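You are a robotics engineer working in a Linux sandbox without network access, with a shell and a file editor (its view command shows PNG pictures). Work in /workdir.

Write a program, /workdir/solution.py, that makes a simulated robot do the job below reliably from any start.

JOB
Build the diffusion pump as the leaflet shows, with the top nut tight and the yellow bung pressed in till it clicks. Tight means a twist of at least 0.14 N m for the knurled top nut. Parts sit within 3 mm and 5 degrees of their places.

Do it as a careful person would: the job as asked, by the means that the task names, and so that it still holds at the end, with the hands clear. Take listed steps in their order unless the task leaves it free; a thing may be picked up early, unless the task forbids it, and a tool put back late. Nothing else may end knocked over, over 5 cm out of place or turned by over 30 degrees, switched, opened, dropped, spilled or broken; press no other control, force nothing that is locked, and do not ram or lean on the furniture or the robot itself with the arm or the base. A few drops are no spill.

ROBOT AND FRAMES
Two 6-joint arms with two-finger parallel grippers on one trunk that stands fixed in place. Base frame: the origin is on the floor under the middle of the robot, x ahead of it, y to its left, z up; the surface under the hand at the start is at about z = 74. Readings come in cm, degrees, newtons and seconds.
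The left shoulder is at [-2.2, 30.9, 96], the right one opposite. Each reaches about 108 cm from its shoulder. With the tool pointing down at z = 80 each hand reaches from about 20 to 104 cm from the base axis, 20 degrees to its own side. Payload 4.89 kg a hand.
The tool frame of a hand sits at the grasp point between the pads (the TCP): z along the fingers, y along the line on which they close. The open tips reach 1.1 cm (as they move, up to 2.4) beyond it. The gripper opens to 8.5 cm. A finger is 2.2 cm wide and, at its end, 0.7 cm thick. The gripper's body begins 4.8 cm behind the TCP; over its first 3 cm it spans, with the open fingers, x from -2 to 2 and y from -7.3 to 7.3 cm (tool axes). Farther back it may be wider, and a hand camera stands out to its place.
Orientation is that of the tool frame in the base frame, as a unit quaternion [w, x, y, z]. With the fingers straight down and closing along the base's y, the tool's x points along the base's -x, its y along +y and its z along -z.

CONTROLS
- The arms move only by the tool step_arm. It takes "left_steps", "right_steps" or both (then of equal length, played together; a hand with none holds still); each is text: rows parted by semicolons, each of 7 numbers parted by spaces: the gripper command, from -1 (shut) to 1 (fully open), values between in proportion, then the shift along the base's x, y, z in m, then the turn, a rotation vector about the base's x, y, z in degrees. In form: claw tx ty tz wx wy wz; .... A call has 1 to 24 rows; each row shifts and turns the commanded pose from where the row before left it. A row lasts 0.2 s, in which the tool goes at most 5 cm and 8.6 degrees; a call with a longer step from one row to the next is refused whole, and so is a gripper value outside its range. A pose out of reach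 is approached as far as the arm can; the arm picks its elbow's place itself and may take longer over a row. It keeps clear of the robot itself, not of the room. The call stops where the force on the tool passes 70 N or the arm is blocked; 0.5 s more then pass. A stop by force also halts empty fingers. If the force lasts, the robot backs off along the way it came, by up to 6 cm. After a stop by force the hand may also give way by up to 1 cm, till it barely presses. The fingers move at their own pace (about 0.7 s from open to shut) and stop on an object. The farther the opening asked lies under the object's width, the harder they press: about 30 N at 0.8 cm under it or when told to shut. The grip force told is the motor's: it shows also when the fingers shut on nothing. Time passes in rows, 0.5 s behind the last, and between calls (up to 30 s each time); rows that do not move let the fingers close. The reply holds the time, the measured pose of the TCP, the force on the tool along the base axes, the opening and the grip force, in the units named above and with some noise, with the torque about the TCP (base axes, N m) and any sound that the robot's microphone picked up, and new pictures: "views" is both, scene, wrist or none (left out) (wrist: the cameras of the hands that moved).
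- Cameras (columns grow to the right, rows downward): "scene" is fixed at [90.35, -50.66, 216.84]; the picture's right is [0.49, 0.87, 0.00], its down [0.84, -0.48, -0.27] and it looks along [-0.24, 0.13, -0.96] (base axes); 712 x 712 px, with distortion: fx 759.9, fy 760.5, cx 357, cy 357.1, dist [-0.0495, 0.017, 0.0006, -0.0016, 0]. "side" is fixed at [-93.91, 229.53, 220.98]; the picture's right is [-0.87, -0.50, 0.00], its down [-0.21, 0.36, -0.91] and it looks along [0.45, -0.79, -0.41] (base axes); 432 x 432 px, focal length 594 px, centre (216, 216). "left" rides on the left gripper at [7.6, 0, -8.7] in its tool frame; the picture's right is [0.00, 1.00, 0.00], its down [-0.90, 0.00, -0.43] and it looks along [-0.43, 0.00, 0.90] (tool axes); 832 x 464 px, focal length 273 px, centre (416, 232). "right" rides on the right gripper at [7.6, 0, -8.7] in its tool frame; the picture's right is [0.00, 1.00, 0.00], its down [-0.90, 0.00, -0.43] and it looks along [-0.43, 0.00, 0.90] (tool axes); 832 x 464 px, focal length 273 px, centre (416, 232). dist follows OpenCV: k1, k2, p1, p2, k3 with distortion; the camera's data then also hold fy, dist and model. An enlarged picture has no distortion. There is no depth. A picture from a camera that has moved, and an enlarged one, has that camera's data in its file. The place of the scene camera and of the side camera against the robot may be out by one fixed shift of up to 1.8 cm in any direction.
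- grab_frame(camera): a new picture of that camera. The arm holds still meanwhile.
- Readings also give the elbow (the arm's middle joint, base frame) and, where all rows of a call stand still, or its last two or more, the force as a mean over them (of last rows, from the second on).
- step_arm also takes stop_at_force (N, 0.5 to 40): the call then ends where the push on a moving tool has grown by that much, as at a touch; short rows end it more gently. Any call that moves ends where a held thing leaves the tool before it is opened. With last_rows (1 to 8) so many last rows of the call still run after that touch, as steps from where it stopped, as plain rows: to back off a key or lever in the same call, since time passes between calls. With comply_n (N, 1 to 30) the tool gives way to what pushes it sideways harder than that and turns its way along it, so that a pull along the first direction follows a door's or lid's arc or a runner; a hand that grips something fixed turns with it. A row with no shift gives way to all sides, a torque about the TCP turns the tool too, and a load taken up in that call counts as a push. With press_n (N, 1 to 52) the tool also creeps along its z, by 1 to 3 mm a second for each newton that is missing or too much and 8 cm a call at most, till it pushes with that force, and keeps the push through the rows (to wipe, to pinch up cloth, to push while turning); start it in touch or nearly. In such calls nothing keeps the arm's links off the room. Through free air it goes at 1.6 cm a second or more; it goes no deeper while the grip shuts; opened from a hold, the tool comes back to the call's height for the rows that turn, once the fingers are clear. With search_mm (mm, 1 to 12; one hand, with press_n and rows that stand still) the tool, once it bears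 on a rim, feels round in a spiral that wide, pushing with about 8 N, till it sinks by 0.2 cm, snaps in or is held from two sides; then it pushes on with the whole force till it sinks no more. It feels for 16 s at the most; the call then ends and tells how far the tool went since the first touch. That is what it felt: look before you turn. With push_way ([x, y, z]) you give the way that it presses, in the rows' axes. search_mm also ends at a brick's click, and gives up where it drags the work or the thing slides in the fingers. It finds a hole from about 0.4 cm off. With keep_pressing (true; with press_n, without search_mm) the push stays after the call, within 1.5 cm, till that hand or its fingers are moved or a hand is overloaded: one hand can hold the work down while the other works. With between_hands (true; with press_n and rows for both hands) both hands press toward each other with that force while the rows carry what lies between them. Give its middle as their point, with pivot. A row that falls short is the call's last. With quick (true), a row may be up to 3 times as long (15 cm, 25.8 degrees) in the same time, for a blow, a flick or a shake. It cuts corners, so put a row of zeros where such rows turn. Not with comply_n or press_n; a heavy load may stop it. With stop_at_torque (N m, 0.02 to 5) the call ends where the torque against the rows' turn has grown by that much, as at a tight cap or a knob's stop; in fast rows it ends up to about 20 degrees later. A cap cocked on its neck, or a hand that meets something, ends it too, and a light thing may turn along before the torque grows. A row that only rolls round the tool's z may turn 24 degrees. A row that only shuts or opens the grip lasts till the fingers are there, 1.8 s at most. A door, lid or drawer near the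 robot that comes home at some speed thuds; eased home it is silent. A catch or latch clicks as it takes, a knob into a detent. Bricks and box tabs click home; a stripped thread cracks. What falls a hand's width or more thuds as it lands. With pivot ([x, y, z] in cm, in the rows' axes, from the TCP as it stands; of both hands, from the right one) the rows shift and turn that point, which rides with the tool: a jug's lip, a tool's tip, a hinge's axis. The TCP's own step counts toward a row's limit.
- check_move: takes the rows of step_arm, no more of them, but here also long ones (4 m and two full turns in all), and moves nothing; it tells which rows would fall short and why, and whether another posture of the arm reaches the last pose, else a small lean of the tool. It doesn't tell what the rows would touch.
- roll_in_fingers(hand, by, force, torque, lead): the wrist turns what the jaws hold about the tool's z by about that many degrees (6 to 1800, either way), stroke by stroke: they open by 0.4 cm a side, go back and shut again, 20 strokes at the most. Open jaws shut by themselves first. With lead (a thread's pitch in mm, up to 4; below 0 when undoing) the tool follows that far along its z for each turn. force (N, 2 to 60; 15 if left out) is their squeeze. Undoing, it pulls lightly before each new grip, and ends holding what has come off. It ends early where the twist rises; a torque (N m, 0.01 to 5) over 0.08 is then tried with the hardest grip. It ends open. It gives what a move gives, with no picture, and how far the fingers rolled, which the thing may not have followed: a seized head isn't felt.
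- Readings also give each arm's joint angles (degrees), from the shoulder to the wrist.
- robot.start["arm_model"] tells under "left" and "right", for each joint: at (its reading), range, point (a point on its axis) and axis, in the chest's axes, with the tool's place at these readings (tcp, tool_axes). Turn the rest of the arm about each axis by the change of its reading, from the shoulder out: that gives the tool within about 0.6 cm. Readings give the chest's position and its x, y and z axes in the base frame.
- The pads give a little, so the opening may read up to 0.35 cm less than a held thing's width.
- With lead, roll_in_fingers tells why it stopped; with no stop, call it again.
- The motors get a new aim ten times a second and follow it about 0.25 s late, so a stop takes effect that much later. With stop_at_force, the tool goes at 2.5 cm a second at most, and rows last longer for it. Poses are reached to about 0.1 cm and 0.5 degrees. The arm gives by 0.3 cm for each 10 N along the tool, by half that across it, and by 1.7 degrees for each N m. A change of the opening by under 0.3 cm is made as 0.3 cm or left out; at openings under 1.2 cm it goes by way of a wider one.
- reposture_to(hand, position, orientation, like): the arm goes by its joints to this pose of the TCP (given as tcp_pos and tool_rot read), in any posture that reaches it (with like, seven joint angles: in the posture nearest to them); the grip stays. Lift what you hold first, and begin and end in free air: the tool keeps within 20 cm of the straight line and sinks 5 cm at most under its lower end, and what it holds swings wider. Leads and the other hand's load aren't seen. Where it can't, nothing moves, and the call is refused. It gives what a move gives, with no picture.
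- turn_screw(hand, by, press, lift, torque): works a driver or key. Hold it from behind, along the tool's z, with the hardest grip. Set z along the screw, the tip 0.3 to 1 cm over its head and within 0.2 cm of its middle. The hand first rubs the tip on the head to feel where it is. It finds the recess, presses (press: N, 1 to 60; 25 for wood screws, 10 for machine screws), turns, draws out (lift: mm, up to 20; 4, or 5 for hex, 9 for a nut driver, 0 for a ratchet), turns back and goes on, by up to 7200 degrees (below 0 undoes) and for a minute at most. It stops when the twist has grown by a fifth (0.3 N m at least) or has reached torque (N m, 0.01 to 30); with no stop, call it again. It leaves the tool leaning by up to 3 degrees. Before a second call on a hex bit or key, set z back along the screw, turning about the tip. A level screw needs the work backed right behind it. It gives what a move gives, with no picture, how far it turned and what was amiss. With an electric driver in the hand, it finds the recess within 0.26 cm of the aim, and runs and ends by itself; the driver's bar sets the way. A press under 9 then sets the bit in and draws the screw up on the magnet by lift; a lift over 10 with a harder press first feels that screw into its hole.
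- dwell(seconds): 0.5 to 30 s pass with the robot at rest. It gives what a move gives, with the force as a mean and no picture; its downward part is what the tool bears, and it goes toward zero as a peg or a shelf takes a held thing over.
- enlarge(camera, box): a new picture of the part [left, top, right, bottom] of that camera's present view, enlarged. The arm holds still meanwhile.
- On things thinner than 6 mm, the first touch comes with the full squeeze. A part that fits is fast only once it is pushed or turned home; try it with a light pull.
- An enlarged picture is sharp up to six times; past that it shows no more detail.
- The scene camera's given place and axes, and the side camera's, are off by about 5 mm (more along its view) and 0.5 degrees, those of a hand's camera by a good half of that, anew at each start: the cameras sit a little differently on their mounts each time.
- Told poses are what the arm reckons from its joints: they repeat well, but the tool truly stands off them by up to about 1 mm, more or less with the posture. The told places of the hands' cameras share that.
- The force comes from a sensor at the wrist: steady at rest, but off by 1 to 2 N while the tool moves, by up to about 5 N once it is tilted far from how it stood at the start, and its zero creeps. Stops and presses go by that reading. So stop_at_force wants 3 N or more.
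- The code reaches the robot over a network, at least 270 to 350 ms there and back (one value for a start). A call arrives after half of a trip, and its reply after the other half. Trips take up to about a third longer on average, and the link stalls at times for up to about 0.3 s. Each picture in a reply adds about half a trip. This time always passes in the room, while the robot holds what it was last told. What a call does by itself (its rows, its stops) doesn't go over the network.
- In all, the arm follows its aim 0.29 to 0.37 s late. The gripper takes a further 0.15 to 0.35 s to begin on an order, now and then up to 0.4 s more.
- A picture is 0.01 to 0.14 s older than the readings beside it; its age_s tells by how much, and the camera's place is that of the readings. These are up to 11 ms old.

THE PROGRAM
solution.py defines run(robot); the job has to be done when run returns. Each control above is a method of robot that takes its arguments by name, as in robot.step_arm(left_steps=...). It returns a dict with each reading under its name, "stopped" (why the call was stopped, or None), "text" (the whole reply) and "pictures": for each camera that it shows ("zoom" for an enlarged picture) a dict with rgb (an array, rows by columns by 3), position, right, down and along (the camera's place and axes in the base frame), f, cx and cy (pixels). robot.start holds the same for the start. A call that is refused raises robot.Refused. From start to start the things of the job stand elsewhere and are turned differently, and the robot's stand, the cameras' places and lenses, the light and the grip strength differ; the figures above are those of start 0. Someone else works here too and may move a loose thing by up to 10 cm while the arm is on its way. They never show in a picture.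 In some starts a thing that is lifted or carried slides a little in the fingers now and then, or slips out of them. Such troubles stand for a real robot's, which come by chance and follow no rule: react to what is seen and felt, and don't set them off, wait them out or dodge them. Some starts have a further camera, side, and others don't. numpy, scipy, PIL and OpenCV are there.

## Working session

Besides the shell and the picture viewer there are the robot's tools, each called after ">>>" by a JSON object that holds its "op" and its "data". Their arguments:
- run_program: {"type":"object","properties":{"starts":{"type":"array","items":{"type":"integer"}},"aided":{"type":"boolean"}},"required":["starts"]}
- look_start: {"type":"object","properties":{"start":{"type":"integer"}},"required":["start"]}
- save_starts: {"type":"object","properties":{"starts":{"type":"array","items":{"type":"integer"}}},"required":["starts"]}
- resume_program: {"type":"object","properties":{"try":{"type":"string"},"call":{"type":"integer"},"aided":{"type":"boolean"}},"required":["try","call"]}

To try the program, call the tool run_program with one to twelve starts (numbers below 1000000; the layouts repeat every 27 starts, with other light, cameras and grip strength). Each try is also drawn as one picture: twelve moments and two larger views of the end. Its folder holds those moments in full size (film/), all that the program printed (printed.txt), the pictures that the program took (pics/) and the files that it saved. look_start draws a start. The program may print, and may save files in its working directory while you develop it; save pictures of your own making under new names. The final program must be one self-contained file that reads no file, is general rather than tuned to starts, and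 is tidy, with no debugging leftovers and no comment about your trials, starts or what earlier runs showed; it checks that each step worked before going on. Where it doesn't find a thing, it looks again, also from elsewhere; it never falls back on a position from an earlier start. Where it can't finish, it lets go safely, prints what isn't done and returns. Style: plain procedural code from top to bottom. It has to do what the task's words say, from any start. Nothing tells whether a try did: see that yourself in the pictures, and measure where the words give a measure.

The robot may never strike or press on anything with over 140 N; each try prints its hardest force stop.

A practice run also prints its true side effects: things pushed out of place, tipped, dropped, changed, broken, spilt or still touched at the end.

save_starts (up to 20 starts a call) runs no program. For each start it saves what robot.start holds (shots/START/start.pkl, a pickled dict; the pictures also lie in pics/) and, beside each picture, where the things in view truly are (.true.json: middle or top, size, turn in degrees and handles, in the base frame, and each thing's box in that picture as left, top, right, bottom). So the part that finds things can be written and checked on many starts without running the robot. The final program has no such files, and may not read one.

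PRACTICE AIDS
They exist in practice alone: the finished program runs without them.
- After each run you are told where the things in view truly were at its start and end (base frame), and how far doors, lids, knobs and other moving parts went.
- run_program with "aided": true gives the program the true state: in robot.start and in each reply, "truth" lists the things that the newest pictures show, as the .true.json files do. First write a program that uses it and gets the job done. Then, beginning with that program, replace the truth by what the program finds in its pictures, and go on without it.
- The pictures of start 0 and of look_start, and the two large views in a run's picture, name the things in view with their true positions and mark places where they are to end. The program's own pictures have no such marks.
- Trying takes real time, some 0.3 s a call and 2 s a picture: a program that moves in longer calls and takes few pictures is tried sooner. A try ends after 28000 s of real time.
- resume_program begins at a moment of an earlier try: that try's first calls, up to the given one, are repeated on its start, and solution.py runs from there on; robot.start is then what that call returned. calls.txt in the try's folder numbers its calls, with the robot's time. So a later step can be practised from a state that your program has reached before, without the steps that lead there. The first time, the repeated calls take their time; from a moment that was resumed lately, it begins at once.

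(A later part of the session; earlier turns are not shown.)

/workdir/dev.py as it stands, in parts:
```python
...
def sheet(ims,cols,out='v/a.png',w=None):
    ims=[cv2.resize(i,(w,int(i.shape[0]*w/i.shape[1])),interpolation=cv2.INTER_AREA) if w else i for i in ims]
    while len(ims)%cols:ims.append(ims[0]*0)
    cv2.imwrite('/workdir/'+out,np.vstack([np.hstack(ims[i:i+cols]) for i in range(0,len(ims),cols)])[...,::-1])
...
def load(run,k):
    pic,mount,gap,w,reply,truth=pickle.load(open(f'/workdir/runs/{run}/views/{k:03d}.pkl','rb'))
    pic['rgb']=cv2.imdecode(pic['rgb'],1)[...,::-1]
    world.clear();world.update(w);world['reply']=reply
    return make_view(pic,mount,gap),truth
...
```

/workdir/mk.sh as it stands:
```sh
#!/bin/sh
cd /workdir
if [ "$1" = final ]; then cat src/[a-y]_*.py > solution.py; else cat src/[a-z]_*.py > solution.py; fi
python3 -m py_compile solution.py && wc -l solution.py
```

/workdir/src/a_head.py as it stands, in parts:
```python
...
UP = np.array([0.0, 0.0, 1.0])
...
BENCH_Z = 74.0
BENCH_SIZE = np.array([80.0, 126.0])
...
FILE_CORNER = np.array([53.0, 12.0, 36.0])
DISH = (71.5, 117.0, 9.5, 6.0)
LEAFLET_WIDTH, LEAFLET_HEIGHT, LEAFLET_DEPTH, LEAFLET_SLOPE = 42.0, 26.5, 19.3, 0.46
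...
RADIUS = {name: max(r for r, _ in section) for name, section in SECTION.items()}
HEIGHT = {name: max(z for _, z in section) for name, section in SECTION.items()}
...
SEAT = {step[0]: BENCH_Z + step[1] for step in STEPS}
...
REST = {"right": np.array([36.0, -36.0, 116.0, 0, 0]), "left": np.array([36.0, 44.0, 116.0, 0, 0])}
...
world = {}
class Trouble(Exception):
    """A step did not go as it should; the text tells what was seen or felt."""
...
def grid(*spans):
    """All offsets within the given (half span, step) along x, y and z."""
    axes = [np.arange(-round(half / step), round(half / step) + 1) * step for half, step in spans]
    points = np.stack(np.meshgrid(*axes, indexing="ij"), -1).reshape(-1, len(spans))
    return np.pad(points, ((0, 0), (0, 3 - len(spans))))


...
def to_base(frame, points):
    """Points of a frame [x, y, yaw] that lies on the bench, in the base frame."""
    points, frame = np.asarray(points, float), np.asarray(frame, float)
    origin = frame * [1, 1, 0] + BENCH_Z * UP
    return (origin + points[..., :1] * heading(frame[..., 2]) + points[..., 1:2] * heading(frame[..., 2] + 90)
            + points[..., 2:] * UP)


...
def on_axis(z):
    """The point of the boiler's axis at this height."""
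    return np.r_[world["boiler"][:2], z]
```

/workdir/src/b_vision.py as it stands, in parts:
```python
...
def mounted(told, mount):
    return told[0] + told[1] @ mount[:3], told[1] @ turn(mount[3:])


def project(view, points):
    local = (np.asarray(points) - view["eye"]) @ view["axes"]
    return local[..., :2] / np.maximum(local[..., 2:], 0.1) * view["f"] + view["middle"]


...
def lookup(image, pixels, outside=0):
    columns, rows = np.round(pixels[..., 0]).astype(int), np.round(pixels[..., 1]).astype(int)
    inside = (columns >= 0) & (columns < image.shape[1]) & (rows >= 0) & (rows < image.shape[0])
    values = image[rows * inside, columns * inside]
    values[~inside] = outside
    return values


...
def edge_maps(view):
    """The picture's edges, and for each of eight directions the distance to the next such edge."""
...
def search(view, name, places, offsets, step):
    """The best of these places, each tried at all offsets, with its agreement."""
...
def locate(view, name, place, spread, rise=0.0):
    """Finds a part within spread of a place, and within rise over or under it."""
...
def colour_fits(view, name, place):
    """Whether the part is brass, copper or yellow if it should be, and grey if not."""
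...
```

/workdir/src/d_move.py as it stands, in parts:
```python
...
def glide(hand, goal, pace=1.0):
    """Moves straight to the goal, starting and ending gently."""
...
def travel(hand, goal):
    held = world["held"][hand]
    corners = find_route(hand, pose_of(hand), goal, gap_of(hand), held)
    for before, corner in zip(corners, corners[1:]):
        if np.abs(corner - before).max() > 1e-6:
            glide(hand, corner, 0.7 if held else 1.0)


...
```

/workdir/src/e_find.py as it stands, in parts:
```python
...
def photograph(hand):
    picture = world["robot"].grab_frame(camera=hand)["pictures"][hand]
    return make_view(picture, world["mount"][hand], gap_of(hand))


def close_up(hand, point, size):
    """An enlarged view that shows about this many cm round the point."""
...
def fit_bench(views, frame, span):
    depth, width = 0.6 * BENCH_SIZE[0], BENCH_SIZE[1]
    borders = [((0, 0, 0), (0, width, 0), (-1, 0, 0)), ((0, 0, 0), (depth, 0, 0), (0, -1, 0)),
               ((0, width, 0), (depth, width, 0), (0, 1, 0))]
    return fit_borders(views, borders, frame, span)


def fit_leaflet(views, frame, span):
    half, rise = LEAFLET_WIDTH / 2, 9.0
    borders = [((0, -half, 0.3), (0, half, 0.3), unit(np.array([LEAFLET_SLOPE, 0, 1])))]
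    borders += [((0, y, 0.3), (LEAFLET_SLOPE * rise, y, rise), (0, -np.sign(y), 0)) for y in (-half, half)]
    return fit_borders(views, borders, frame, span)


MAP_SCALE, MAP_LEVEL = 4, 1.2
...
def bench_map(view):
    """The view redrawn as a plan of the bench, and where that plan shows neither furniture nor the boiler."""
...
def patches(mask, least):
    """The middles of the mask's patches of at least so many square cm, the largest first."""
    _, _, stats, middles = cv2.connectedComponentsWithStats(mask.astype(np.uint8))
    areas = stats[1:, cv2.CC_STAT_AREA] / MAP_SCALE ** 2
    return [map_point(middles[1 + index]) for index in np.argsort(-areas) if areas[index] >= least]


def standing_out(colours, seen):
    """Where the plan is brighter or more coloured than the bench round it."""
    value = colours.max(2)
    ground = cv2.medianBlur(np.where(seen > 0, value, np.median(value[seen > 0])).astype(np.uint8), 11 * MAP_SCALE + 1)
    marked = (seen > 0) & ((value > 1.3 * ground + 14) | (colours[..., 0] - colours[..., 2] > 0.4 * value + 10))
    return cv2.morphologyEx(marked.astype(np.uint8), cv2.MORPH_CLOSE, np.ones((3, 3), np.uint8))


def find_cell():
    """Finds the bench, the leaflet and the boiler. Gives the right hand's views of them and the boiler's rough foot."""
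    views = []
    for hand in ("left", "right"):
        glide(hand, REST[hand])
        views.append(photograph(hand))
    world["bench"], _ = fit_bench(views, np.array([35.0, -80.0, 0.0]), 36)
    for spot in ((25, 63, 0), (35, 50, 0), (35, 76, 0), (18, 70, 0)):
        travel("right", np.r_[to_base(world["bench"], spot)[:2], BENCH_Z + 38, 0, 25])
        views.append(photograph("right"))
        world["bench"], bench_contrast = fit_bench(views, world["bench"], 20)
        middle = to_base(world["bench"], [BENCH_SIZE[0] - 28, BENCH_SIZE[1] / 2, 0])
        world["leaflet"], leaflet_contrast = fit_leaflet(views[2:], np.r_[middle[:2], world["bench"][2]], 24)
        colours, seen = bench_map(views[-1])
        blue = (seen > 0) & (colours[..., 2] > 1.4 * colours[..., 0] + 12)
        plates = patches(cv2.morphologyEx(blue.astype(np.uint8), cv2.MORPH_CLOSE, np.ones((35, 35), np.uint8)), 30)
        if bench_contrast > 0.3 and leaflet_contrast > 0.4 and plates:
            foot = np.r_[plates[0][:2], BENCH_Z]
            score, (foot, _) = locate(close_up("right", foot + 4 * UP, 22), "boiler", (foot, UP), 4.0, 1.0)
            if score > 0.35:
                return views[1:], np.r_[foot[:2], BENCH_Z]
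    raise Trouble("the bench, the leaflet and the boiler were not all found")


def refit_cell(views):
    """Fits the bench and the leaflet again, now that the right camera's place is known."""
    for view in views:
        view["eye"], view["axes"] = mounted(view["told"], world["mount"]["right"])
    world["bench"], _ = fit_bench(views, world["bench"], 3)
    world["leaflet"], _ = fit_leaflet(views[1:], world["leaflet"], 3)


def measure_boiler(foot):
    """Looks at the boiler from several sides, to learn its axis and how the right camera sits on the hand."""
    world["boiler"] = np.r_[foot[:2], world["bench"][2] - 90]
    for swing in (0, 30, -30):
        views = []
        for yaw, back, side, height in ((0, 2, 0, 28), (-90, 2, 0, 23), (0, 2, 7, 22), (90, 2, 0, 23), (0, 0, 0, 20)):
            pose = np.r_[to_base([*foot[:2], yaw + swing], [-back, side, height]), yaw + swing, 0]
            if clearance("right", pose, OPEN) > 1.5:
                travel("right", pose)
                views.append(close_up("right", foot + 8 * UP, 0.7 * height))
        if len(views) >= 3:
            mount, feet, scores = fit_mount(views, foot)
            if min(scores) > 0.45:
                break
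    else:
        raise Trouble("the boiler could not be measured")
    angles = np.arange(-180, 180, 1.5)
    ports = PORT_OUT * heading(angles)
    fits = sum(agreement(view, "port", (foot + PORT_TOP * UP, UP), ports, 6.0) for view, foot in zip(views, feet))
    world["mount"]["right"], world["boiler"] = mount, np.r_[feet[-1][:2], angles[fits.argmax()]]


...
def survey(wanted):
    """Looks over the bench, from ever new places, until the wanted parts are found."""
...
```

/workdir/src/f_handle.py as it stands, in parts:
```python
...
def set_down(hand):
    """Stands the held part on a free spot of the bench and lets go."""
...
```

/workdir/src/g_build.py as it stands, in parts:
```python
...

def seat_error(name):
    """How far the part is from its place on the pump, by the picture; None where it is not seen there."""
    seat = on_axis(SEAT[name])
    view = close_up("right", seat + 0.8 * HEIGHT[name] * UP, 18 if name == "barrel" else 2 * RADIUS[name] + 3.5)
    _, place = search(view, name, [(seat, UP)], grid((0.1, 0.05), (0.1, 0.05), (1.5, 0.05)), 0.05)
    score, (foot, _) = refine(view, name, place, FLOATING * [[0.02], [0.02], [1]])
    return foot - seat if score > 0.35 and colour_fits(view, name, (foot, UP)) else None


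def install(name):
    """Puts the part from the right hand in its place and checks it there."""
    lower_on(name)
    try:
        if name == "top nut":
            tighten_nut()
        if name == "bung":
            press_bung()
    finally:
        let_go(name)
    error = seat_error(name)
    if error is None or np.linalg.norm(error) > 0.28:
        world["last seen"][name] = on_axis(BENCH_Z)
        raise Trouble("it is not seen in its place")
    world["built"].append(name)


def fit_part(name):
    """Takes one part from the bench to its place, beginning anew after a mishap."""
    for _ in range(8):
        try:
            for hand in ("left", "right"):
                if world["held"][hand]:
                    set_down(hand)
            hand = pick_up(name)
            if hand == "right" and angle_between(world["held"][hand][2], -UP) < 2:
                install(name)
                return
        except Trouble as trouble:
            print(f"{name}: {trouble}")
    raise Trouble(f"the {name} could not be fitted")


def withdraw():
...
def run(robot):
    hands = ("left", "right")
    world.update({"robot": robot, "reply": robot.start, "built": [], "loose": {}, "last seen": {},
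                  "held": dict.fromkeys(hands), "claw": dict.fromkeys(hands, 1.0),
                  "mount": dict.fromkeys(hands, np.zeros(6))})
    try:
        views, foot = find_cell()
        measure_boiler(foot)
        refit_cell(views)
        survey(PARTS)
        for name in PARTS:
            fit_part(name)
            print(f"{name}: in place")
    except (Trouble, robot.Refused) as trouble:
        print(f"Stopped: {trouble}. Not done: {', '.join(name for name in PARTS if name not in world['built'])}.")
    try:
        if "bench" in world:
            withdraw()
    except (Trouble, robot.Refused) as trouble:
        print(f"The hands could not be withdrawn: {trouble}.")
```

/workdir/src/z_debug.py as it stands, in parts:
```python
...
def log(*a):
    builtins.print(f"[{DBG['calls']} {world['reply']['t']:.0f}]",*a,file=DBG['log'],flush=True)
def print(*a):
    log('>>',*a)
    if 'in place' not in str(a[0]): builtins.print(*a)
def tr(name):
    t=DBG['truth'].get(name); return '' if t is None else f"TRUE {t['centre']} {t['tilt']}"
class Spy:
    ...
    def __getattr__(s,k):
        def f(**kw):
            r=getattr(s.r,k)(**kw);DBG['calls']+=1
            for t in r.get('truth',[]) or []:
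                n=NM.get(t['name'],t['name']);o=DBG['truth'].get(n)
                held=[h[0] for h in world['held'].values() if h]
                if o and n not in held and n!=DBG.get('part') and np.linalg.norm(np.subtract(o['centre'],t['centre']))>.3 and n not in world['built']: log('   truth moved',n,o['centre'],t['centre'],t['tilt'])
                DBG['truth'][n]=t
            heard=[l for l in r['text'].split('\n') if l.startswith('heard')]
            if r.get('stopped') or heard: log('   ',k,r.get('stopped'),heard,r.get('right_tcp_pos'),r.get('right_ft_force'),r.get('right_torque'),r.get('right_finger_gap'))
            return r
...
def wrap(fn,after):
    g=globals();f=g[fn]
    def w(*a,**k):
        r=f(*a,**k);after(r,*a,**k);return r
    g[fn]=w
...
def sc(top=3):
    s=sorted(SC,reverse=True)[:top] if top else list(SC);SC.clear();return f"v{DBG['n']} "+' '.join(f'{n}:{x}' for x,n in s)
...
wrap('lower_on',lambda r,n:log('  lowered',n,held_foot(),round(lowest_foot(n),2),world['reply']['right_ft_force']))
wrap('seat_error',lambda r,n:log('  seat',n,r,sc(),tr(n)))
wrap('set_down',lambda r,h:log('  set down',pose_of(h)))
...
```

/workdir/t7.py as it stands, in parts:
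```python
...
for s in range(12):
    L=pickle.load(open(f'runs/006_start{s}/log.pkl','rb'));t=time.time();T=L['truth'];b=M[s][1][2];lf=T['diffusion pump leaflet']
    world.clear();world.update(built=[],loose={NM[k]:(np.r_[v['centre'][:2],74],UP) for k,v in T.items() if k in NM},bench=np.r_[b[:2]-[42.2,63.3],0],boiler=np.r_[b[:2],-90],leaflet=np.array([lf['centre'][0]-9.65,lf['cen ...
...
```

View /workdir/v/a.png

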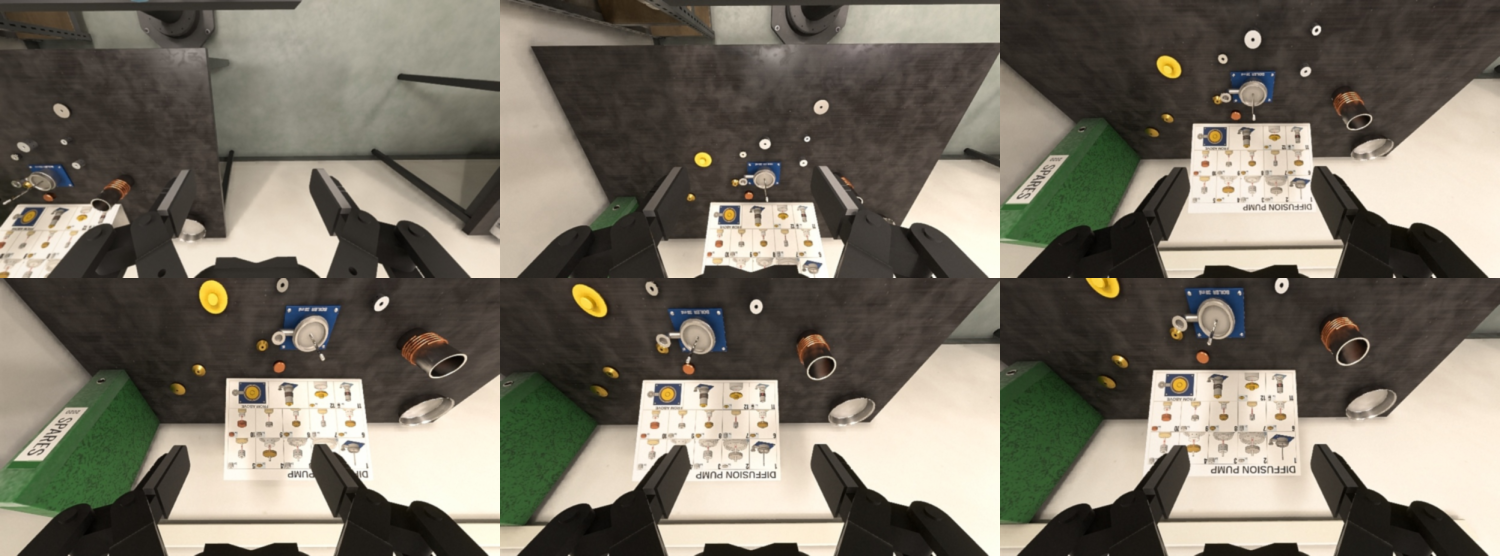

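```bash
cd /workdir && cat > t8.py <<'E'
from dev import *
m=pickle.load(open('mounts.pkl','rb'))[0][0]
for k in(1,2,3):
    v,_=load('008_start0',k)
    if k>1: v['eye'],v['axes']=mounted(v['told'],m)
    light=np.where(v['open']>0,np.log(v['rgb'].mean(2)+10),np.nan)
    for nm,f,rng in(('near',lambda o:np.stack(np.broadcast_arrays(o,np.arange(-90,28,2.),74),-1),np.arange(22,27,.5)),('right',lambda o:np.stack(np.broadcast_arrays(np.arange(26,70,1.),o,74),-1),np.arange(-97,-92,.5)),('left',lambda o:np.stack(np.broadcast_arrays(np.arange(26,70,1.),o,74),-1),np.arange(28,35,.5))):
        r=[np.nanmean(lookup(light,project(v,f(o)),np.nan)) for o in rng]
        print(k,nm,rng[0],np.round(r,2))
E
python3 t8.py 2>/dev/null
```

```text
1 near 22.0 [4.41 4.35 4.38 4.33 4.36 4.41 4.46 4.42 4.41 4.36]
1 right -97.0 [nan nan nan nan nan nan nan nan nan nan]
1 left 28.0 [4.39 4.38 4.37 4.38 4.4  4.41 4.41 4.4  4.28 4.44 4.59 4.58 4.56 4.53]
2 near 22.0 [4.85 4.85 4.84 4.87 4.9  4.86 4.44 4.47 4.45 4.44]
2 right -97.0 [5.09 5.06 5.02 4.94 4.8  4.69 4.26 3.9  3.93 3.94]
2 left 28.0 [4.38 4.38 4.38 4.39 4.41 4.43 4.44 4.41 4.86 5.12 5.11 5.1  5.1  5.1 ]
3 near 22.0 [nan nan nan nan nan nan nan nan nan nan]
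3 right -97.0 [4.87 4.84 4.78 4.68 4.58 4.49 4.13 3.76 3.81 3.83]
3 left 28.0 [4.33 4.32 4.34 4.35 4.36 4.37 4.36 4.38 4.77 4.92 4.91 4.9  4.88 4.75]
```

```bash
cd /workdir && python3 - <<'E'
p='src/e_find.py';s=open(p).read()
a=s.index('def find_cell');b=s.index('def measure_boiler')
s=s[:a]+'''def find_bench():
    """Finds the bench by its edges, from near the robot. Gives the views."""
    glide("left", REST["left"])
    views = []
    for aside in ([0, 0, 0, 0, 0], [0, 8, 6, 0, -10], [4, 20, 6, 0, -10]):
        glide("right", REST["right"] + aside)
        views.append(photograph("right"))
        bench, contrast = fit_bench(views, np.array([35.0, -80.0, 0.0]), 36)
        if contrast > 0.3:
            world["bench"] = bench
            return views
    raise Trouble("the bench was not found")


def find_leaflet_and_boiler():
    """Finds the leaflet by its edges and the boiler by its blue plate. Gives the views and the boiler's rough foot."""
    views = []
    for spot in ((25, 63, 0), (33, 50, 0), (33, 76, 0), (18, 70, 0)):
        travel("right", np.r_[to_base(world["bench"], spot)[:2], BENCH_Z + 38, 0, 25])
        views.append(photograph("right"))
        middle = to_base(world["bench"], [BENCH_SIZE[0] - 28, BENCH_SIZE[1] / 2, 0])
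        world["leaflet"], contrast = fit_leaflet(views, np.r_[middle[:2], world["bench"][2]], 24)
        colours, seen = bench_map(views[-1])
        blue = (seen > 0) & (colours[..., 2] > 1.4 * colours[..., 0] + 12)
        plates = patches(cv2.morphologyEx(blue.astype(np.uint8), cv2.MORPH_CLOSE, np.ones((35, 35), np.uint8)), 30)
        if contrast > 0.4 and plates:
            foot = np.r_[plates[0][:2], BENCH_Z]
            score, (foot, _) = locate(close_up("right", foot + 4 * UP, 22), "boiler", (foot, UP), 4.0, 1.0)
            if score > 0.35:
                return views, np.r_[foot[:2], BENCH_Z]
    raise Trouble("the leaflet and the boiler were not both found")


def learn_cell():
    """Finds the fixed things, and fits them again once the right camera's place on the hand is known."""
    bench_views = find_bench()
    leaflet_views, foot = find_leaflet_and_boiler()
    measure_boiler(foot)
    for view in bench_views + leaflet_views:
        view["eye"], view["axes"] = mounted(view["told"], world["mount"]["right"])
    world["bench"], _ = fit_bench(bench_views, world["bench"], 3)
    world["leaflet"], _ = fit_leaflet(leaflet_views, world["leaflet"], 3)


'''+s[b:]
open(p,'w').write(s)
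p='src/g_build.py';s=open(p).read()
s=s.replace('''        views, foot = find_cell()
        measure_boiler(foot)
        refit_cell(views)
''','''        learn_cell()
''')
open(p,'w').write(s)
E
./mk.sh
```

```text
1312 solution.py
```

>>> {"op": "run_program", "data": {"starts": [0], "aided": true}}

```text
start 0: the program ran to its end; ended at 2598 s after 1801 calls; force stops 0; side effects: none; picture: runs/009_start0/film.png
truly, at the start (base frame, cm): splash plate middle [41.5, -14.3, 74.4], turned -28.0 degrees; large chimney middle [53.2, -31.1, 75.2], turned -137.0 degrees; large jet skirt middle [84.9, -68.6, 74.7], turned -70.0 degrees; medium chimney middle [60.9, -17.4, 75.1], turned 132.0 degrees; medium jet skirt middle [77.8, -60.0, 74.7], turned -1.0 degrees; small chimney middle [51.7, -17.4, 75.0], turned 76.0 degrees; small jet skirt middle [70.5, -41.7, 74.7], turned -50.0 degrees; copper cold cap middle [76.6, -36.6, 74.8], turned -46.0 degrees; pump barrel middle [69.3, -3.8, 80.2], turned -135.0 degrees; knurled top nut middle [57.9, -38.4, 74.6], turned 116.0 degrees; inlet bung middle [60.0, -52.5, 75.2], turned -130.0 degrees; cap middle [6.7, -64.5, 92.7], turned -171.0 degrees; lab bottle middle [6.7, -64.5, 86.6], turned -171.0 degrees
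truly, at the end (base frame, cm): splash plate middle [66.7, -31.0, 77.8], turned -28.0 degrees; large chimney middle [66.6, -31.0, 79.5], turned -143.0 degrees; large jet skirt middle [66.7, -30.9, 80.5], turned -32.0 degrees; medium chimney middle [66.6, -31.0, 82.4], turned 132.0 degrees; medium jet skirt middle [66.6, -30.9, 83.3], turned -1.0 degrees; small chimney middle [66.7, -31.0, 85.1], turned 75.0 degrees; small jet skirt middle [66.6, -30.9, 85.9], turned -6.0 degrees; copper cold cap middle [66.6, -31.0, 87.5], turned -47.0 degrees; pump barrel middle [66.6, -30.9, 83.6], turned -134.0 degrees; knurled top nut middle [66.6, -31.0, 87.3], turned 79.0 degrees; inlet bung middle [60.0, -52.5, 75.2], turned -130.0 degrees
large skirt: the fingers shut to 0.0 cm, which is not its width
top nut: caught 0.36 cm too high
barrel: it is not seen in its place
barrel: it is nowhere to be seen
solution.py:312: RuntimeWarning: overflow encountered in square
  near = np.clip(1 - (edge_maps(view)[sector, rows, columns] / tolerance) ** 2, 0, 1)
barrel: it is nowhere to be seen
barrel: it is nowhere to be seen
barrel: it is nowhere to be seen
barrel: it is nowhere to be seen
barrel: it is nowhere to be seen
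barrel: it is nowhere to be seen
Stopped: the barrel could not be fitted. Not done: barrel, bung.
built 9 t 2597.9 views 1332 real 1481
```

```bash
cd /workdir && awk '/nowhere/{exit} {print}' runs/009_start0/log.txt | grep -v ' None v' | cut -c1-230 | head -110; awk '/not seen in its/{exit} {print}' runs/009_start0/log.txt | grep -c ' None v'
```

```text
[3 6] borders [ 24.55 -95.     0.3 ] 0.4
[5 9] borders [ 80.92 -31.28  -0.4 ] 0.78
[16 32] mount [-0.06 -0.01  0.66 -0.07  0.14  0.28] [ 66.55 -30.96  74.  ] [0.78 0.78 0.75 0.77 0.82] v8 boiler:0.79 boiler:0.77 boiler:0.76
[16 32] boiler [ 66.55 -30.96 -88.5 ]
[16 32] borders [ 25.   -94.05   0.3 ] 0.55
[16 32] borders [ 81.37 -31.13  -0.4 ] 0.8
[17 37] look [ 64.65 -30.86 106.03  -0.34   0.11] True
[19 37]   recognise right [69.12 -3.96 80.2 ] barrel v10 barrel:0.74 [69.12 -3.86 74.  ] TRUE [69.3, -3.8, 80.2] 0
[20 37]   recognise right [ 60.05 -52.41  75.2 ] bung v11 bung:0.9 medium chimney:0.33 small skirt:0.3 [ 60.03 -52.6   74.  ] TRUE [60.0, -52.5, 75.2] 0
[22 37]   recognise right [ 84.73 -67.91  75.2 ] large skirt v13 large skirt:0.95 small chimney:0.37 top nut:0.33 [ 85.03 -68.68  74.  ] TRUE [84.9, -68.6, 74.7] 0
[23 37]   recognise right [ 77.58 -59.57  75.2 ] medium skirt v14 medium skirt:0.92 small chimney:0.59 small skirt:0.49 [ 77.91 -60.08  74.  ] TRUE [77.8, -60.0, 74.7] 0
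[24 37]   recognise right [ 53.03 -31.18  75.2 ] large chimney v15 large chimney:0.8 medium skirt:0.55 top nut:0.37 [ 53.15 -31.15  74.  ] TRUE [53.2, -31.1, 75.2] 0
[25 37]   recognise right [ 76.57 -36.53  75.2 ] cold cap v16 cold cap:0.82 small skirt:0.34 medium chimney:0.18 [ 76.58 -36.57  74.  ] TRUE [76.6, -36.6, 74.8] 0
[27 37]   recognise right [ 70.46 -41.72  75.2 ] small skirt v18 small skirt:0.87 small chimney:0.59 cold cap:0.42 [ 70.46 -41.75  74.  ] TRUE [70.5, -41.7, 74.7] 0
[28 37]   recognise right [ 60.85 -17.09  75.2 ] medium chimney v19 medium chimney:0.82 small chimney:0.37 top nut:0.36 [ 60.77 -17.46  74.  ] TRUE [60.9, -17.4, 75.1] 0
[29 37]   recognise right [ 57.83 -38.44  75.2 ] top nut v20 top nut:0.82 small chimney:0.36 medium chimney:0.36 [ 57.83 -38.47  74.  ] TRUE [57.9, -38.4, 74.6] 0
[31 37]   recognise right [ 51.45 -17.21  75.2 ] small chimney v22 small chimney:0.82 medium chimney:0.41 top nut:0.39 [ 51.58 -17.48  74.  ] TRUE [51.7, -17.4, 75.0] 0
[32 52] look [ 66.8  -57.86 106.03   0.23  -0.23] True
[36 58] look [ 58.25  -1.8  104.89  -0.48  15.29] True
[39 65] look [ 84.81 -63.76 106.     0.46   0.  ] True
[43 72] look [ 76.2    4.3  104.94  -0.13  14.82] True
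[46 79] look [ 44.83 -53.97 106.05   0.     0.34] True
[48 79]   recognise right [ 41.25 -14.54  75.2 ] splash plate v34 splash plate:0.9 large skirt:0.44 top nut:0.43 [ 41.27 -14.23  74.  ] TRUE [41.5, -14.3, 74.4] 0
[52 79] grip splash plate ('right', array([ 41.27, -14.23,  76.36,   0.  ,   0.  ]), 6.800000000000001)
[58 90]   recognise right [ 41.27 -14.23  74.45] splash plate v42 splash plate:0.86 small chimney:0.39 medium chimney:0.37 [ 41.39 -14.28  74.  ] TRUE [41.5, -14.3, 74.4] 0
[67 113]   held splash plate [ 0.04 -0.   -0.06] tilt 0.2 v43 splash plate:0.64 splash plate:0.83 splash plate:0.83 mid [ 66.49 -30.92  91.32] TRUE [66.6, -30.9, 91.3] 0 gap 4.4
[71 125]   lowered splash plate [ 66.56 -30.98  80.87] 81.2 [0.5, -0.2, -0.8]
[75 132]   seat splash plate [ 0.02 -0.05  0.06] v44 splash plate:0.7 TRUE [66.7, -31.0, 77.8] 0
[75 132] >> splash plate: in place
[75 132] grip large chimney ('right', array([ 53.15, -31.15,  77.31,   0.  ,   0.  ]), 6.0)
[82 137]   recognise right [ 53.15 -31.15  75.2 ] large chimney v49 large chimney:0.84 small chimney:0.31 top nut:0.29 [ 53.14 -31.1   74.  ] TRUE [53.2, -31.1, 75.2] 0
[92 161]   held large chimney [-0.06 -0.01 -0.11] tilt -0.3 v50 large chimney:0.7 large chimney:0.86 large chimney:0.85 mid [ 66.52 -31.05  92.09] TRUE [66.6, -31.1, 92.0] 0 gap 3.52
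[96 174]   lowered large chimney [ 66.56 -30.94  79.95] 80.29 [0.3, -0.2, -0.3]
[100 180]   seat large chimney [-0.01 -0.1   0.05] v51 large chimney:0.71 TRUE [66.6, -31.0, 79.5] 0
[100 180] >> large chimney: in place
[100 180] grip large skirt ('right', array([ 85.03, -68.68,  76.31,   0.  ,   0.  ]), 7.1)
[105 187]   recognise right [ 85.03 -68.68  74.75] large skirt v54 large skirt:0.82 top nut:0.36 small chimney:0.31 [ 84.85 -68.61  74.  ] TRUE [84.9, -68.6, 74.7] 0
[111 204] >> large skirt: the fingers shut to 0.0 cm, which is not its width
[111 204] grip large skirt ('right', array([ 84.85, -68.61,  76.31,   0.  ,   0.  ]), 7.1)
[117 208]   recognise right [ 78.31 -67.14  75.2 ] large skirt v58 large skirt:0.85 top nut:0.34 small chimney:0.24 [ 78.29 -67.12  74.  ] TRUE [78.4, -67.1, 74.7] 0
[118 208]   recognise right [ 78.29 -67.12  74.75] large skirt v59 large skirt:0.87 top nut:0.3 small chimney:0.25 [ 78.29 -67.12  74.  ] TRUE [78.4, -67.1, 74.7] 0
[118 208] grip large skirt ('right', array([ 78.29, -67.12,  76.31, -37.5 ,   0.  ]), 7.1)
[123 215]   recognise right [ 78.29 -67.12  74.75] large skirt v62 large skirt:0.83 top nut:0.34 small chimney:0.31 [ 78.31 -67.06  74.  ] TRUE [78.4, -67.1, 74.7] 0
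[131 237]   held large skirt [ 0.03 -0.03  0.04] tilt 0.4 v63 large skirt:0.83 large skirt:0.9 large skirt:0.89 mid [ 66.54 -30.99  91.62] TRUE [66.6, -31.0, 91.6] 0 gap 4.67
[135 248]   lowered large skirt [ 66.59 -30.98  80.79] 81.15 [0.7, 0.3, -0.2]
[139 255]   seat large skirt [0.02 0.01 0.05] v64 large skirt:0.82 TRUE [66.7, -30.9, 80.5] 0
[139 255] >> large skirt: in place
[139 255] grip medium chimney ('right', array([ 60.77, -17.46,  77.1 ,   0.  ,   0.  ]), 5.0)
[143 260]   recognise right [ 50.38 -18.46  75.2 ] small chimney v66 small chimney:0.77 small skirt:0.34 medium chimney:0.34 [ 51.59 -17.45  74.  ] TRUE [51.7, -17.4, 75.0] 0
[145 260]   recognise right [ 60.77 -17.46  75.1 ] medium chimney v68 medium chimney:0.81 small chimney:0.31 top nut:0.26 [ 60.8  -17.44  74.  ] TRUE [60.9, -17.4, 75.1] 0
[153 280]   held medium chimney [ 0.03 -0.01 -0.  ] tilt -0.1 v69 medium chimney:0.71 medium chimney:0.78 medium chimney:0.77 mid [ 66.55 -30.96  91.85] TRUE [66.6, -31.0, 91.8] 0 gap 2.56
[157 289]     step_arm stopped in row 7 (right hand): the force on the tool changed by as much as was asked; the commanded pose now lies on the row's line, as far along as the tool got [] [66.59, -30.94, 84.42] [0.7, 0.2, 0.2] [-0
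[157 292]   lowered medium chimney [ 66.57 -30.95  81.32] 81.3 [0.7, 0.2, 0.2]
[161 299]   seat medium chimney [ 0.   -0.01  0.09] v70 medium chimney:0.75 TRUE [66.6, -31.0, 82.4] 0
[161 299] >> medium chimney: in place
[161 299] grip medium skirt ('right', array([ 77.91, -60.08,  76.44,   0.  ,   0.  ]), 6.199999999999999)
[166 305]   recognise right [ 77.91 -60.08  74.75] medium skirt v73 medium skirt:0.85 small chimney:0.43 small skirt:0.41 [ 77.76 -60.02  74.  ] TRUE [77.8, -60.0, 74.7] 0
[175 326]   held medium skirt [ 0.04 -0.05  0.  ] tilt 0.2 v74 medium skirt:0.82 medium skirt:0.89 medium skirt:0.89 mid [ 66.51 -31.04  91.53] TRUE [66.6, -31.0, 91.5] 0 gap 3.81
[179 335]     step_arm stopped in row 7 (right hand): the force on the tool changed by as much as was asked; the commanded pose now lies on the row's line, as far along as the tool got [] [66.6, -30.91, 85.01] [0.9, 0.0, 0.7] [0.0
[179 337]   lowered medium skirt [ 66.58 -30.96  82.57] 82.6 [0.9, 0.0, 0.7]
[183 344]   seat medium skirt [-0.01  0.04  0.08] v75 medium skirt:0.72 TRUE [66.6, -30.9, 83.3] 0
[183 344] >> medium skirt: in place
[183 344] grip small chimney ('right', array([ 51.59, -17.45,  76.94,   0.  ,   0.  ]), 4.2)
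[190 349]   recognise right [ 51.59 -17.45  75.  ] small chimney v80 small chimney:0.8 top nut:0.3 small skirt:0.29 [ 51.59 -17.41  74.  ] TRUE [51.7, -17.4, 75.0] 0
[198 370]   held small chimney [-0.01 -0.    0.05] tilt -0.1 v81 small chimney:0.59 small chimney:0.66 small chimney:0.66 mid [ 66.64 -30.97  91.82] TRUE [66.7, -31.0, 91.8] 1 gap 1.73
[202 378]     step_arm stopped in row 8 (right hand): the force on the tool changed by as much as was asked; the commanded pose now lies on the row's line, as far along as the tool got [] [66.6, -30.95, 87.09] [0.7, -0.1, 0.0] [0.
[202 381]   lowered small chimney [ 66.59 -30.97  84.1 ] 84.1 [0.7, -0.1, 0.0]
[206 387]   seat small chimney [-0.02  0.01  0.12] v82 small chimney:0.71 TRUE [66.6, -31.0, 85.1] 0
[206 387] >> small chimney: in place
[206 387] grip small skirt ('right', array([ 70.46, -41.75,  76.52, -45.  ,   0.  ]), 5.4)
[213 395]   recognise right [ 70.46 -41.75  74.75] small skirt v86 small skirt:0.86 cold cap:0.44 top nut:0.28 [ 70.41 -41.71  74.  ] TRUE [70.5, -41.7, 74.7] 0
[223 418]   held small skirt [ 0.08 -0.01  0.01] tilt 0.1 v87 small skirt:0.86 small skirt:0.92 small skirt:0.91 mid [ 66.51 -30.9   91.6 ] TRUE [66.6, -30.9, 91.6] 0 gap 2.96
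[227 426]     step_arm stopped in row 7 (right hand): the force on the tool changed by as much as was asked; the commanded pose now lies on the row's line, as far along as the tool got [] [66.64, -30.91, 87.72] [0.8, -0.4, 0.6] [0
[227 428]   lowered small skirt [ 66.55 -30.92  85.19] 85.2 [0.8, -0.4, 0.6]
[231 435]   seat small skirt [-0.03  0.05  0.09] v88 small skirt:0.83 TRUE [66.6, -30.9, 85.9] 0
[231 435] >> small skirt: in place
[231 435] grip top nut ('right', array([ 57.83, -38.47,  76.62,   0.  ,   0.  ]), 4.6)
[236 440]   recognise right [ 57.83 -38.47  74.6 ] top nut v91 top nut:0.74 bung:0.18 cold cap:0.08 [ 57.78 -38.43  74.  ] TRUE [57.9, -38.4, 74.6] 0
[245 460]   held top nut [ 0.   -0.02 -0.01] tilt 0.1 v92 top nut:0.79 top nut:0.81 top nut:0.81 mid [ 66.54 -30.99  91.38] TRUE [66.6, -31.0, 91.4] 0 gap 2.16
[247 462]     step_arm stopped in row 12 (right hand): the force on the tool changed by as much as was asked; the commanded pose now lies on the row's line, as far along as the tool got [] [66.59, -30.94, 90.27] [0.4, -0.1, -0.4] 
[247 466] >> top nut: caught 0.36 cm too high
[249 468]   held top nut [ 0.08 -0.01 -0.01] tilt 0.1 v93 top nut:0.81 top nut:0.81 top nut:0.81 mid [ 66.45 -30.93  91.39] TRUE [66.6, -30.9, 91.4] 1 gap 2.16
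[251 470]     step_arm stopped in row 12 (right hand): the force on the tool changed by as much as was asked; the commanded pose now lies on the row's line, as far along as the tool got [] [66.58, -30.97, 89.93] [0.6, 0.0, -0.1] [
[251 474]   lowered top nut [ 66.51 -30.97  87.32] 87.3 [0.6, 0.0, -0.1]
[256 605]     roll_in_fingers the twist at the wrist rose to the torque asked for [] [66.55, -30.95, 89.37] [0.1, 0.0, 0.3] [0.01, 0.03, 0.01] 3.2
[260 646]   seat top nut [-0.03  0.02  0.07] v94 top nut:0.74 TRUE [66.6, -31.0, 87.3] 0
[260 646] >> top nut: in place
[260 646] grip cold cap ('right', array([ 76.58, -36.57,  76.54,   0.  ,   0.  ]), 5.699999999999999)
[265 651]   recognise right [ 76.58 -36.57  74.8 ] cold cap v97 cold cap:0.92 bung:0.12 [ 76.53 -36.61  74.  ] TRUE [76.6, -36.6, 74.8] 0
[275 674]   held cold cap [ 0.07 -0.   -0.09] tilt -0.1 v98 cold cap:0.62 cold cap:0.75 cold cap:0.75 mid [ 66.52 -30.95  91.79] TRUE [66.6, -31.0, 91.7] 0 gap 3.28
[278 680]     step_arm stopped in row 6 (right hand): the force on the tool changed by as much as was asked; the commanded pose now lies on the row's line, as far along as the tool got [] [66.63, -30.95, 89.21] [0.8, 0.1, 1.2] [-0
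[278 682]   lowered cold cap [ 66.55 -30.96  86.76] 86.7 [0.8, 0.1, 1.2]
[282 688]   seat cold cap [ 0. -0. -0.] v99 cold cap:0.88 TRUE [66.6, -31.0, 87.5] 0
[282 688] >> cold cap: in place
[282 688] grip barrel ('right', array([69.12, -3.86, 85.37,  0.  ,  0.  ]), 8.1)
[288 693]   recognise right [69.12 -3.86 80.2 ] barrel v103 barrel:0.65 [69.16 -3.83 74.  ] TRUE [69.3, -3.8, 80.2] 0
[298 717]   held barrel [-0.17 -0.08 -0.  ] tilt -0.3 v104 barrel:0.74 barrel:0.7 barrel:0.7 mid [ 66.57 -30.92  97.54] TRUE [66.7, -30.9, 97.6] 0 gap 5.79
[302 728]     step_arm stopped in row 8 (right hand): the force on the tool changed by as much as was asked; the commanded pose now lies on the row's line, as far along as the tool got [] [66.48, -30.86, 88.78] [0.3, 0.4, -4.4] [-
[302 731]   lowered barrel [ 66.49 -30.91  77.41] 77.4 [0.3, 0.4, -4.4]
[306 737]   seat barrel [-0.16  0.08  0.31] v105 barrel:0.82 TRUE [66.6, -30.9, 83.6] 0
[306 737] >> barrel: it is not seen in its place
[307 740] look [ 66.53 -31.03 106.04  -0.23   0.  ] True
[314 745] look [ 64.66 -30.8  105.92  -0.23   0.23] True
[321 752] look [ 66.84 -57.83 106.02   0.34   0.12] True
[328 761] look [ 66.55  -1.78 106.04   0.    -0.11] True
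[336 771] look [ 84.74 -63.78 106.05  -0.23  -0.  ] True
[340 778] look [ 76.31   4.25 104.9   -0.03  14.93] True
[343 784] look [ 44.7  -53.94 106.03   0.23   0.11] True
[350 792] look [ 44.56  -7.93 106.    -0.34  -0.23] True
[353 797] look [ 66.64 -31.02  97.99  67.57   0.25] True
33
```

```bash
cd /workdir && cat > t9.py <<'E'
from dev import *
import sys
run=sys.argv[1];ims=[]
for k in map(int,sys.argv[2:]):
    v,_=load(run,k)
    if v['f']>300: print(k,'zoom');continue
    colours,seen=bench_map(v);mk=standing_out(colours,seen)
    im=colours.clip(0,255).astype(np.uint8);im[seen==0]//=3
    cs,_=cv2.findContours(mk,cv2.RETR_LIST,cv2.CHAIN_APPROX_NONE);cv2.drawContours(im,cs,-1,(255,0,255),1)
    cv2.putText(im,str(k),(5,15),0,.5,(255,255,255));ims.append(im)
sheet(ims,3)
E
python3 t9.py 009_start0 9 23 26 28 31 33 38 45 76 83 100 106; awk '/not seen in its/{exit} {print}' runs/009_start0/log.txt | grep ' None v' | cut -c1-120 | head -14
```

```text
38 zoom
[21 37]   recognise right [48.49 -4.34 75.2 ] None v12 top nut:0.05 medium chimney:0.05 small chimney:0.03
[26 37]   recognise right [ 48.55 -23.81  75.2 ] None v17 top nut:0.14 small chimney:0.14 large chimney:0.14
[30 37]   recognise right [ 47.92 -33.04  75.2 ] None v21 large chimney:0.07 cold cap:0.07 top nut:0.05
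[34 52]   recognise right [ 50.41 -28.21  75.2 ] None v24 small chimney:0.21 top nut:0.16 large chimney:0.16
[35 52]   recognise right [ 50.53 -54.12  75.2 ] None v25 large skirt:0.11 small skirt:0.09 top nut:0.08
[38 58]   recognise right [95.79 12.05 75.2 ] None v27 small skirt:0.26 large chimney:0.24 large skirt:0.23
[41 65]   recognise right [ 68.3  -54.33  75.2 ] None v29 splash plate:0.07 small skirt:0.07 top nut:0.06
[42 65]   recognise right [ 68.13 -22.46  75.2 ] None v30 top nut:0.13 splash plate:0.1 large skirt:0.09
[45 72]   recognise right [93.84 12.13 75.2 ] None v32 medium chimney:0.14 large chimney:0.13 top nut:0.12
[49 79]   recognise right [ 30.18 -22.95  75.2 ] None v35 top nut:0.16 small chimney:0.16 medium chimney:0.15
[50 79]   recognise right [73.16 20.29 75.2 ] None v36 splash plate:0.08 small chimney:0.06 bung:0.05
[51 79]   recognise right [ 28.91 -55.41  75.2 ] None v37 splash plate:0.02 cold cap:0.02 bung:0.02
[52 79]   recognise right [ 30.88 -27.37  75.2 ] None v38 top nut:0.1 medium chimney:0.1 large chimney:0.1
[56 90]   recognise right [31.06 -3.39 75.2 ] None v40 top nut:0.13 medium chimney:0.09 splash plate:0.08
```

View /workdir/v/a.png

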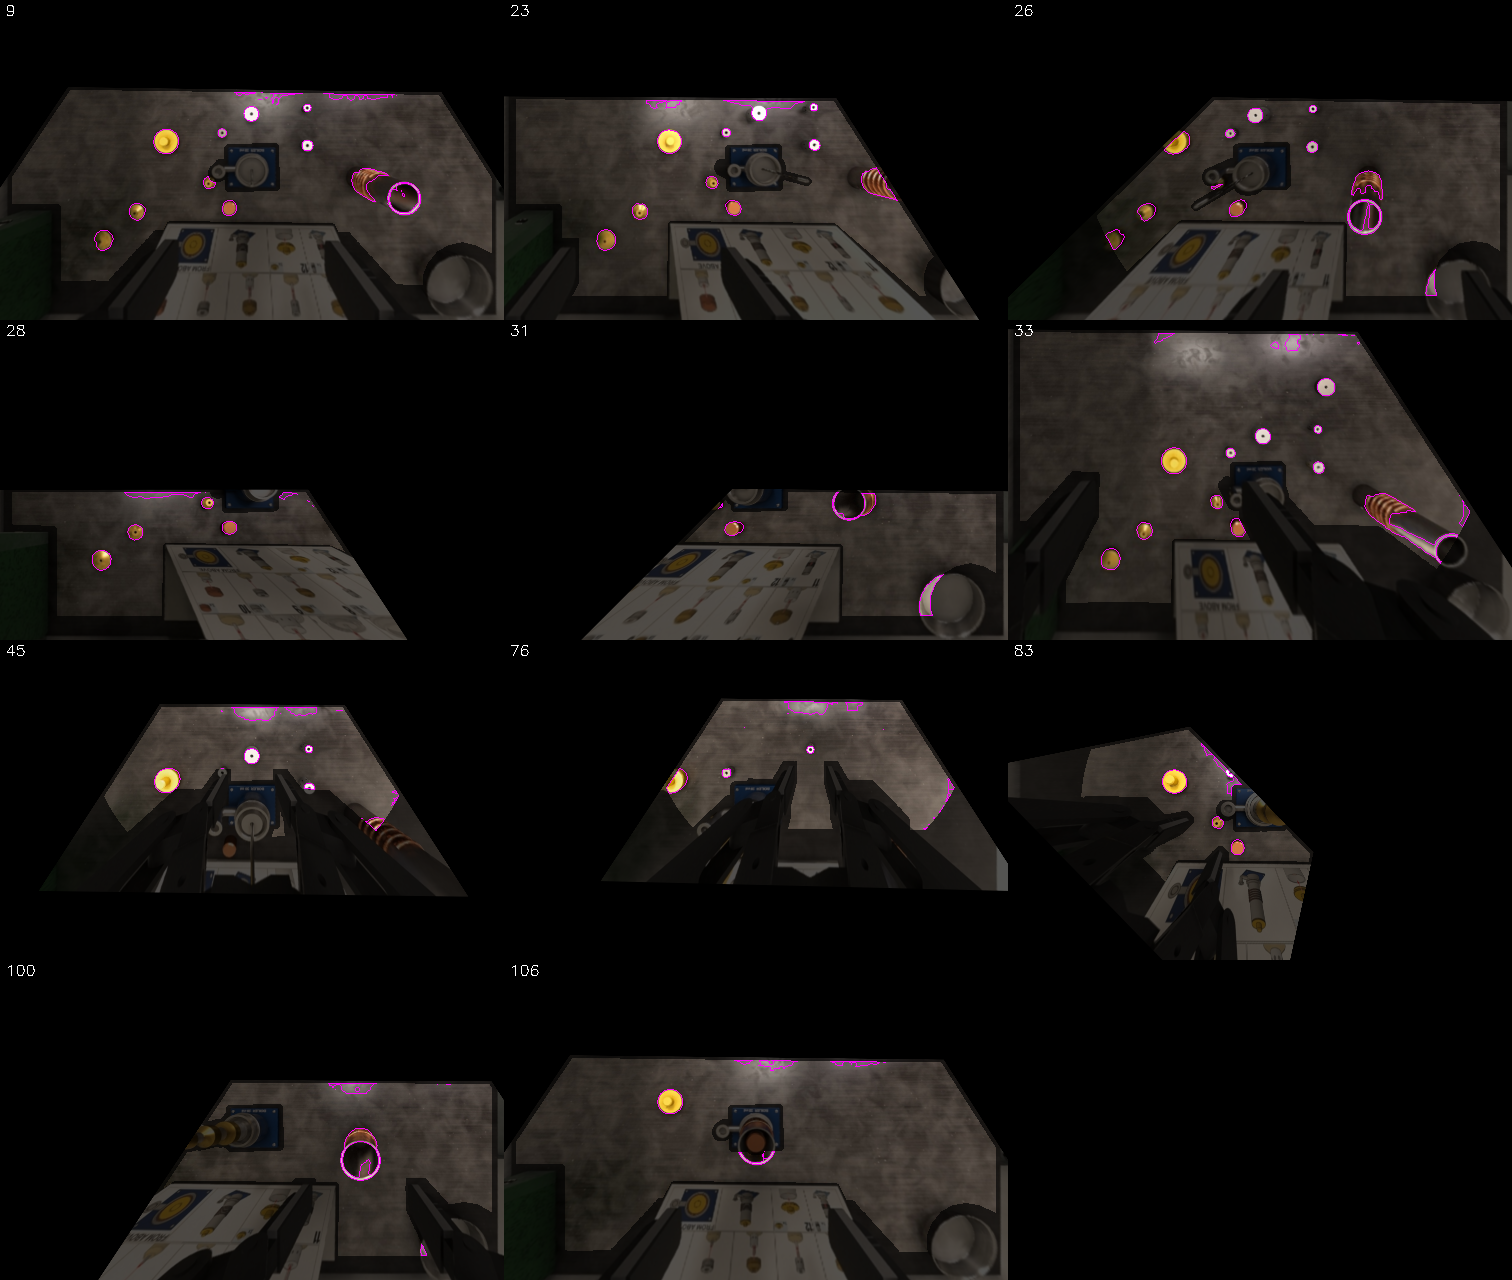

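```bash
cd /workdir && python3 - <<'E'
import pickle
M=pickle.load(open('mounts.pkl','rb'))
for s in range(12):
    T=pickle.load(open(f'runs/006_start{s}/log.pkl','rb'))['truth'];b=M[s][1][2]
    if 'steel parts dish' in T: t=T['steel parts dish'];print(s,t['centre'][0]-b[0]+42.2,t['centre'][1]-b[1]+63.3,t['size'])
p='src/e_find.py';s=open(p).read()
a=s.index('def standing_out');b=s.index('def find_bench')
s=s[:a]+'''def standing_out(colours, seen):
    """Where the plan is sharply brighter, or more coloured, than the bench round it."""
    value = colours.max(2)
    ground = cv2.medianBlur(np.where(seen > 0, value, np.median(value[seen > 0])).astype(np.uint8), 11 * MAP_SCALE + 1)
    darkest_near = cv2.erode(np.where(seen > 0, value, 255).astype(np.uint8), np.ones((7, 7), np.uint8))
    bright = (value > 1.25 * ground + 12) & (value > 1.4 * darkest_near + 12)
    marked = (seen > 0) & (bright | (colours[..., 0] - colours[..., 2] > 0.4 * value + 10))
    return cv2.morphologyEx(marked.astype(np.uint8), cv2.MORPH_CLOSE, np.ones((3, 3), np.uint8))


'''+s[b:]
open(p,'w').write(s)
p='src/b_vision.py';s=open(p).read()
s=s.replace("near = np.clip(1 - (edge_maps(view)[sector, rows, columns] / tolerance) ** 2, 0, 1)","near = 1 - (np.minimum(edge_maps(view)[sector, rows, columns], tolerance) / tolerance) ** 2")
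open(p,'w').write(s)
p='src/g_build.py';s=open(p).read()
a=s.index('def seat_error');b=s.index('def install')
s=s[:a]+'''def height_on_pump(name):
    """How far over its seat the picture shows the part on the pump's axis; None where it is not seen there."""
    seat = on_axis(SEAT[name])
    view = close_up("right", seat + 0.8 * HEIGHT[name] * UP, 15 if name == "barrel" else 2 * RADIUS[name] + 3.5)
    score, place = search(view, name, [(seat, UP)], grid((0.08, 0.04), (0.08, 0.04), (1.5, 0.05)), 0.04)
    return place[0][2] - seat[2] if score > 0.45 and colour_fits(view, name, place) else None


'''+s[b:]
s=s.replace('''    error = seat_error(name)
    if error is None or np.linalg.norm(error) > 0.28:
''','''    error = height_on_pump(name)
    if error is None or abs(error) > 0.3:
''')
s=s.replace('''    for _ in range(8):
        try:
            for hand in ("left", "right"):
                if world["held"][hand]:
                    set_down(hand)
''','''    for _ in range(8):
        try:
            for hand in ("left", "right"):
                if world["held"][hand]:
                    set_down(hand)
            survey([name])
            if name not in world["loose"]:
                raise Trouble(f"the {name} is nowhere to be seen") from None
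''') if False else s
s=s.replace('''        except Trouble as trouble:
            print(f"{name}: {trouble}")
    raise Trouble(f"the {name} could not be fitted")''','''        except Trouble as trouble:
            print(f"{name}: {trouble}")
            if "nowhere" in str(trouble):
                break
    raise Trouble(f"the {name} could not be fitted")''')
open(p,'w').write(s)
p='src/z_debug.py';s=open(p).read()
s=s.replace("wrap('seat_error',lambda r,n:log('  seat',n,r,sc(),tr(n)))","LAST={}\nwrap('search',lambda r,*a:LAST.update(s=round(float(r[0]),2)))\nwrap('height_on_pump',lambda r,n:log('  seat',n,r if r is None else round(r,2),LAST['s'],sc(),tr(n)))")
s=s.replace("log('   ',k,r.get('stopped'),","log('   ',k,str(r.get('stopped')).replace('the force on the tool changed by as much as was asked','FORCE').split('; the commanded')[0],")
open(p,'w').write(s)
E
sed -i 's/DISH = (71.5, 117.0, 9.5, 6.0)/DISH = (70.6, 114.3, 9.5, 6.0)/' src/a_head.py; ./mk.sh; python3 t9.py 009_start0 9 23 26 28 31 33 45 76 83 100 106
```

```text
0 69.24133736774307 111.25807470282088 [15.0, 14.6, 4.2]
2 69.16450297797658 111.2344462725196 [15.0, 14.6, 4.2]
5 69.20905037696652 111.26012039406484 [15.0, 14.6, 4.2]
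6 69.19346972969022 111.28517015697292 [15.0, 14.6, 4.2]
9 69.17199758910061 111.3530853781012 [15.0, 14.6, 4.2]
11 69.23063824707793 111.28537173594147 [15.0, 14.6, 4.2]
1317 solution.py
```

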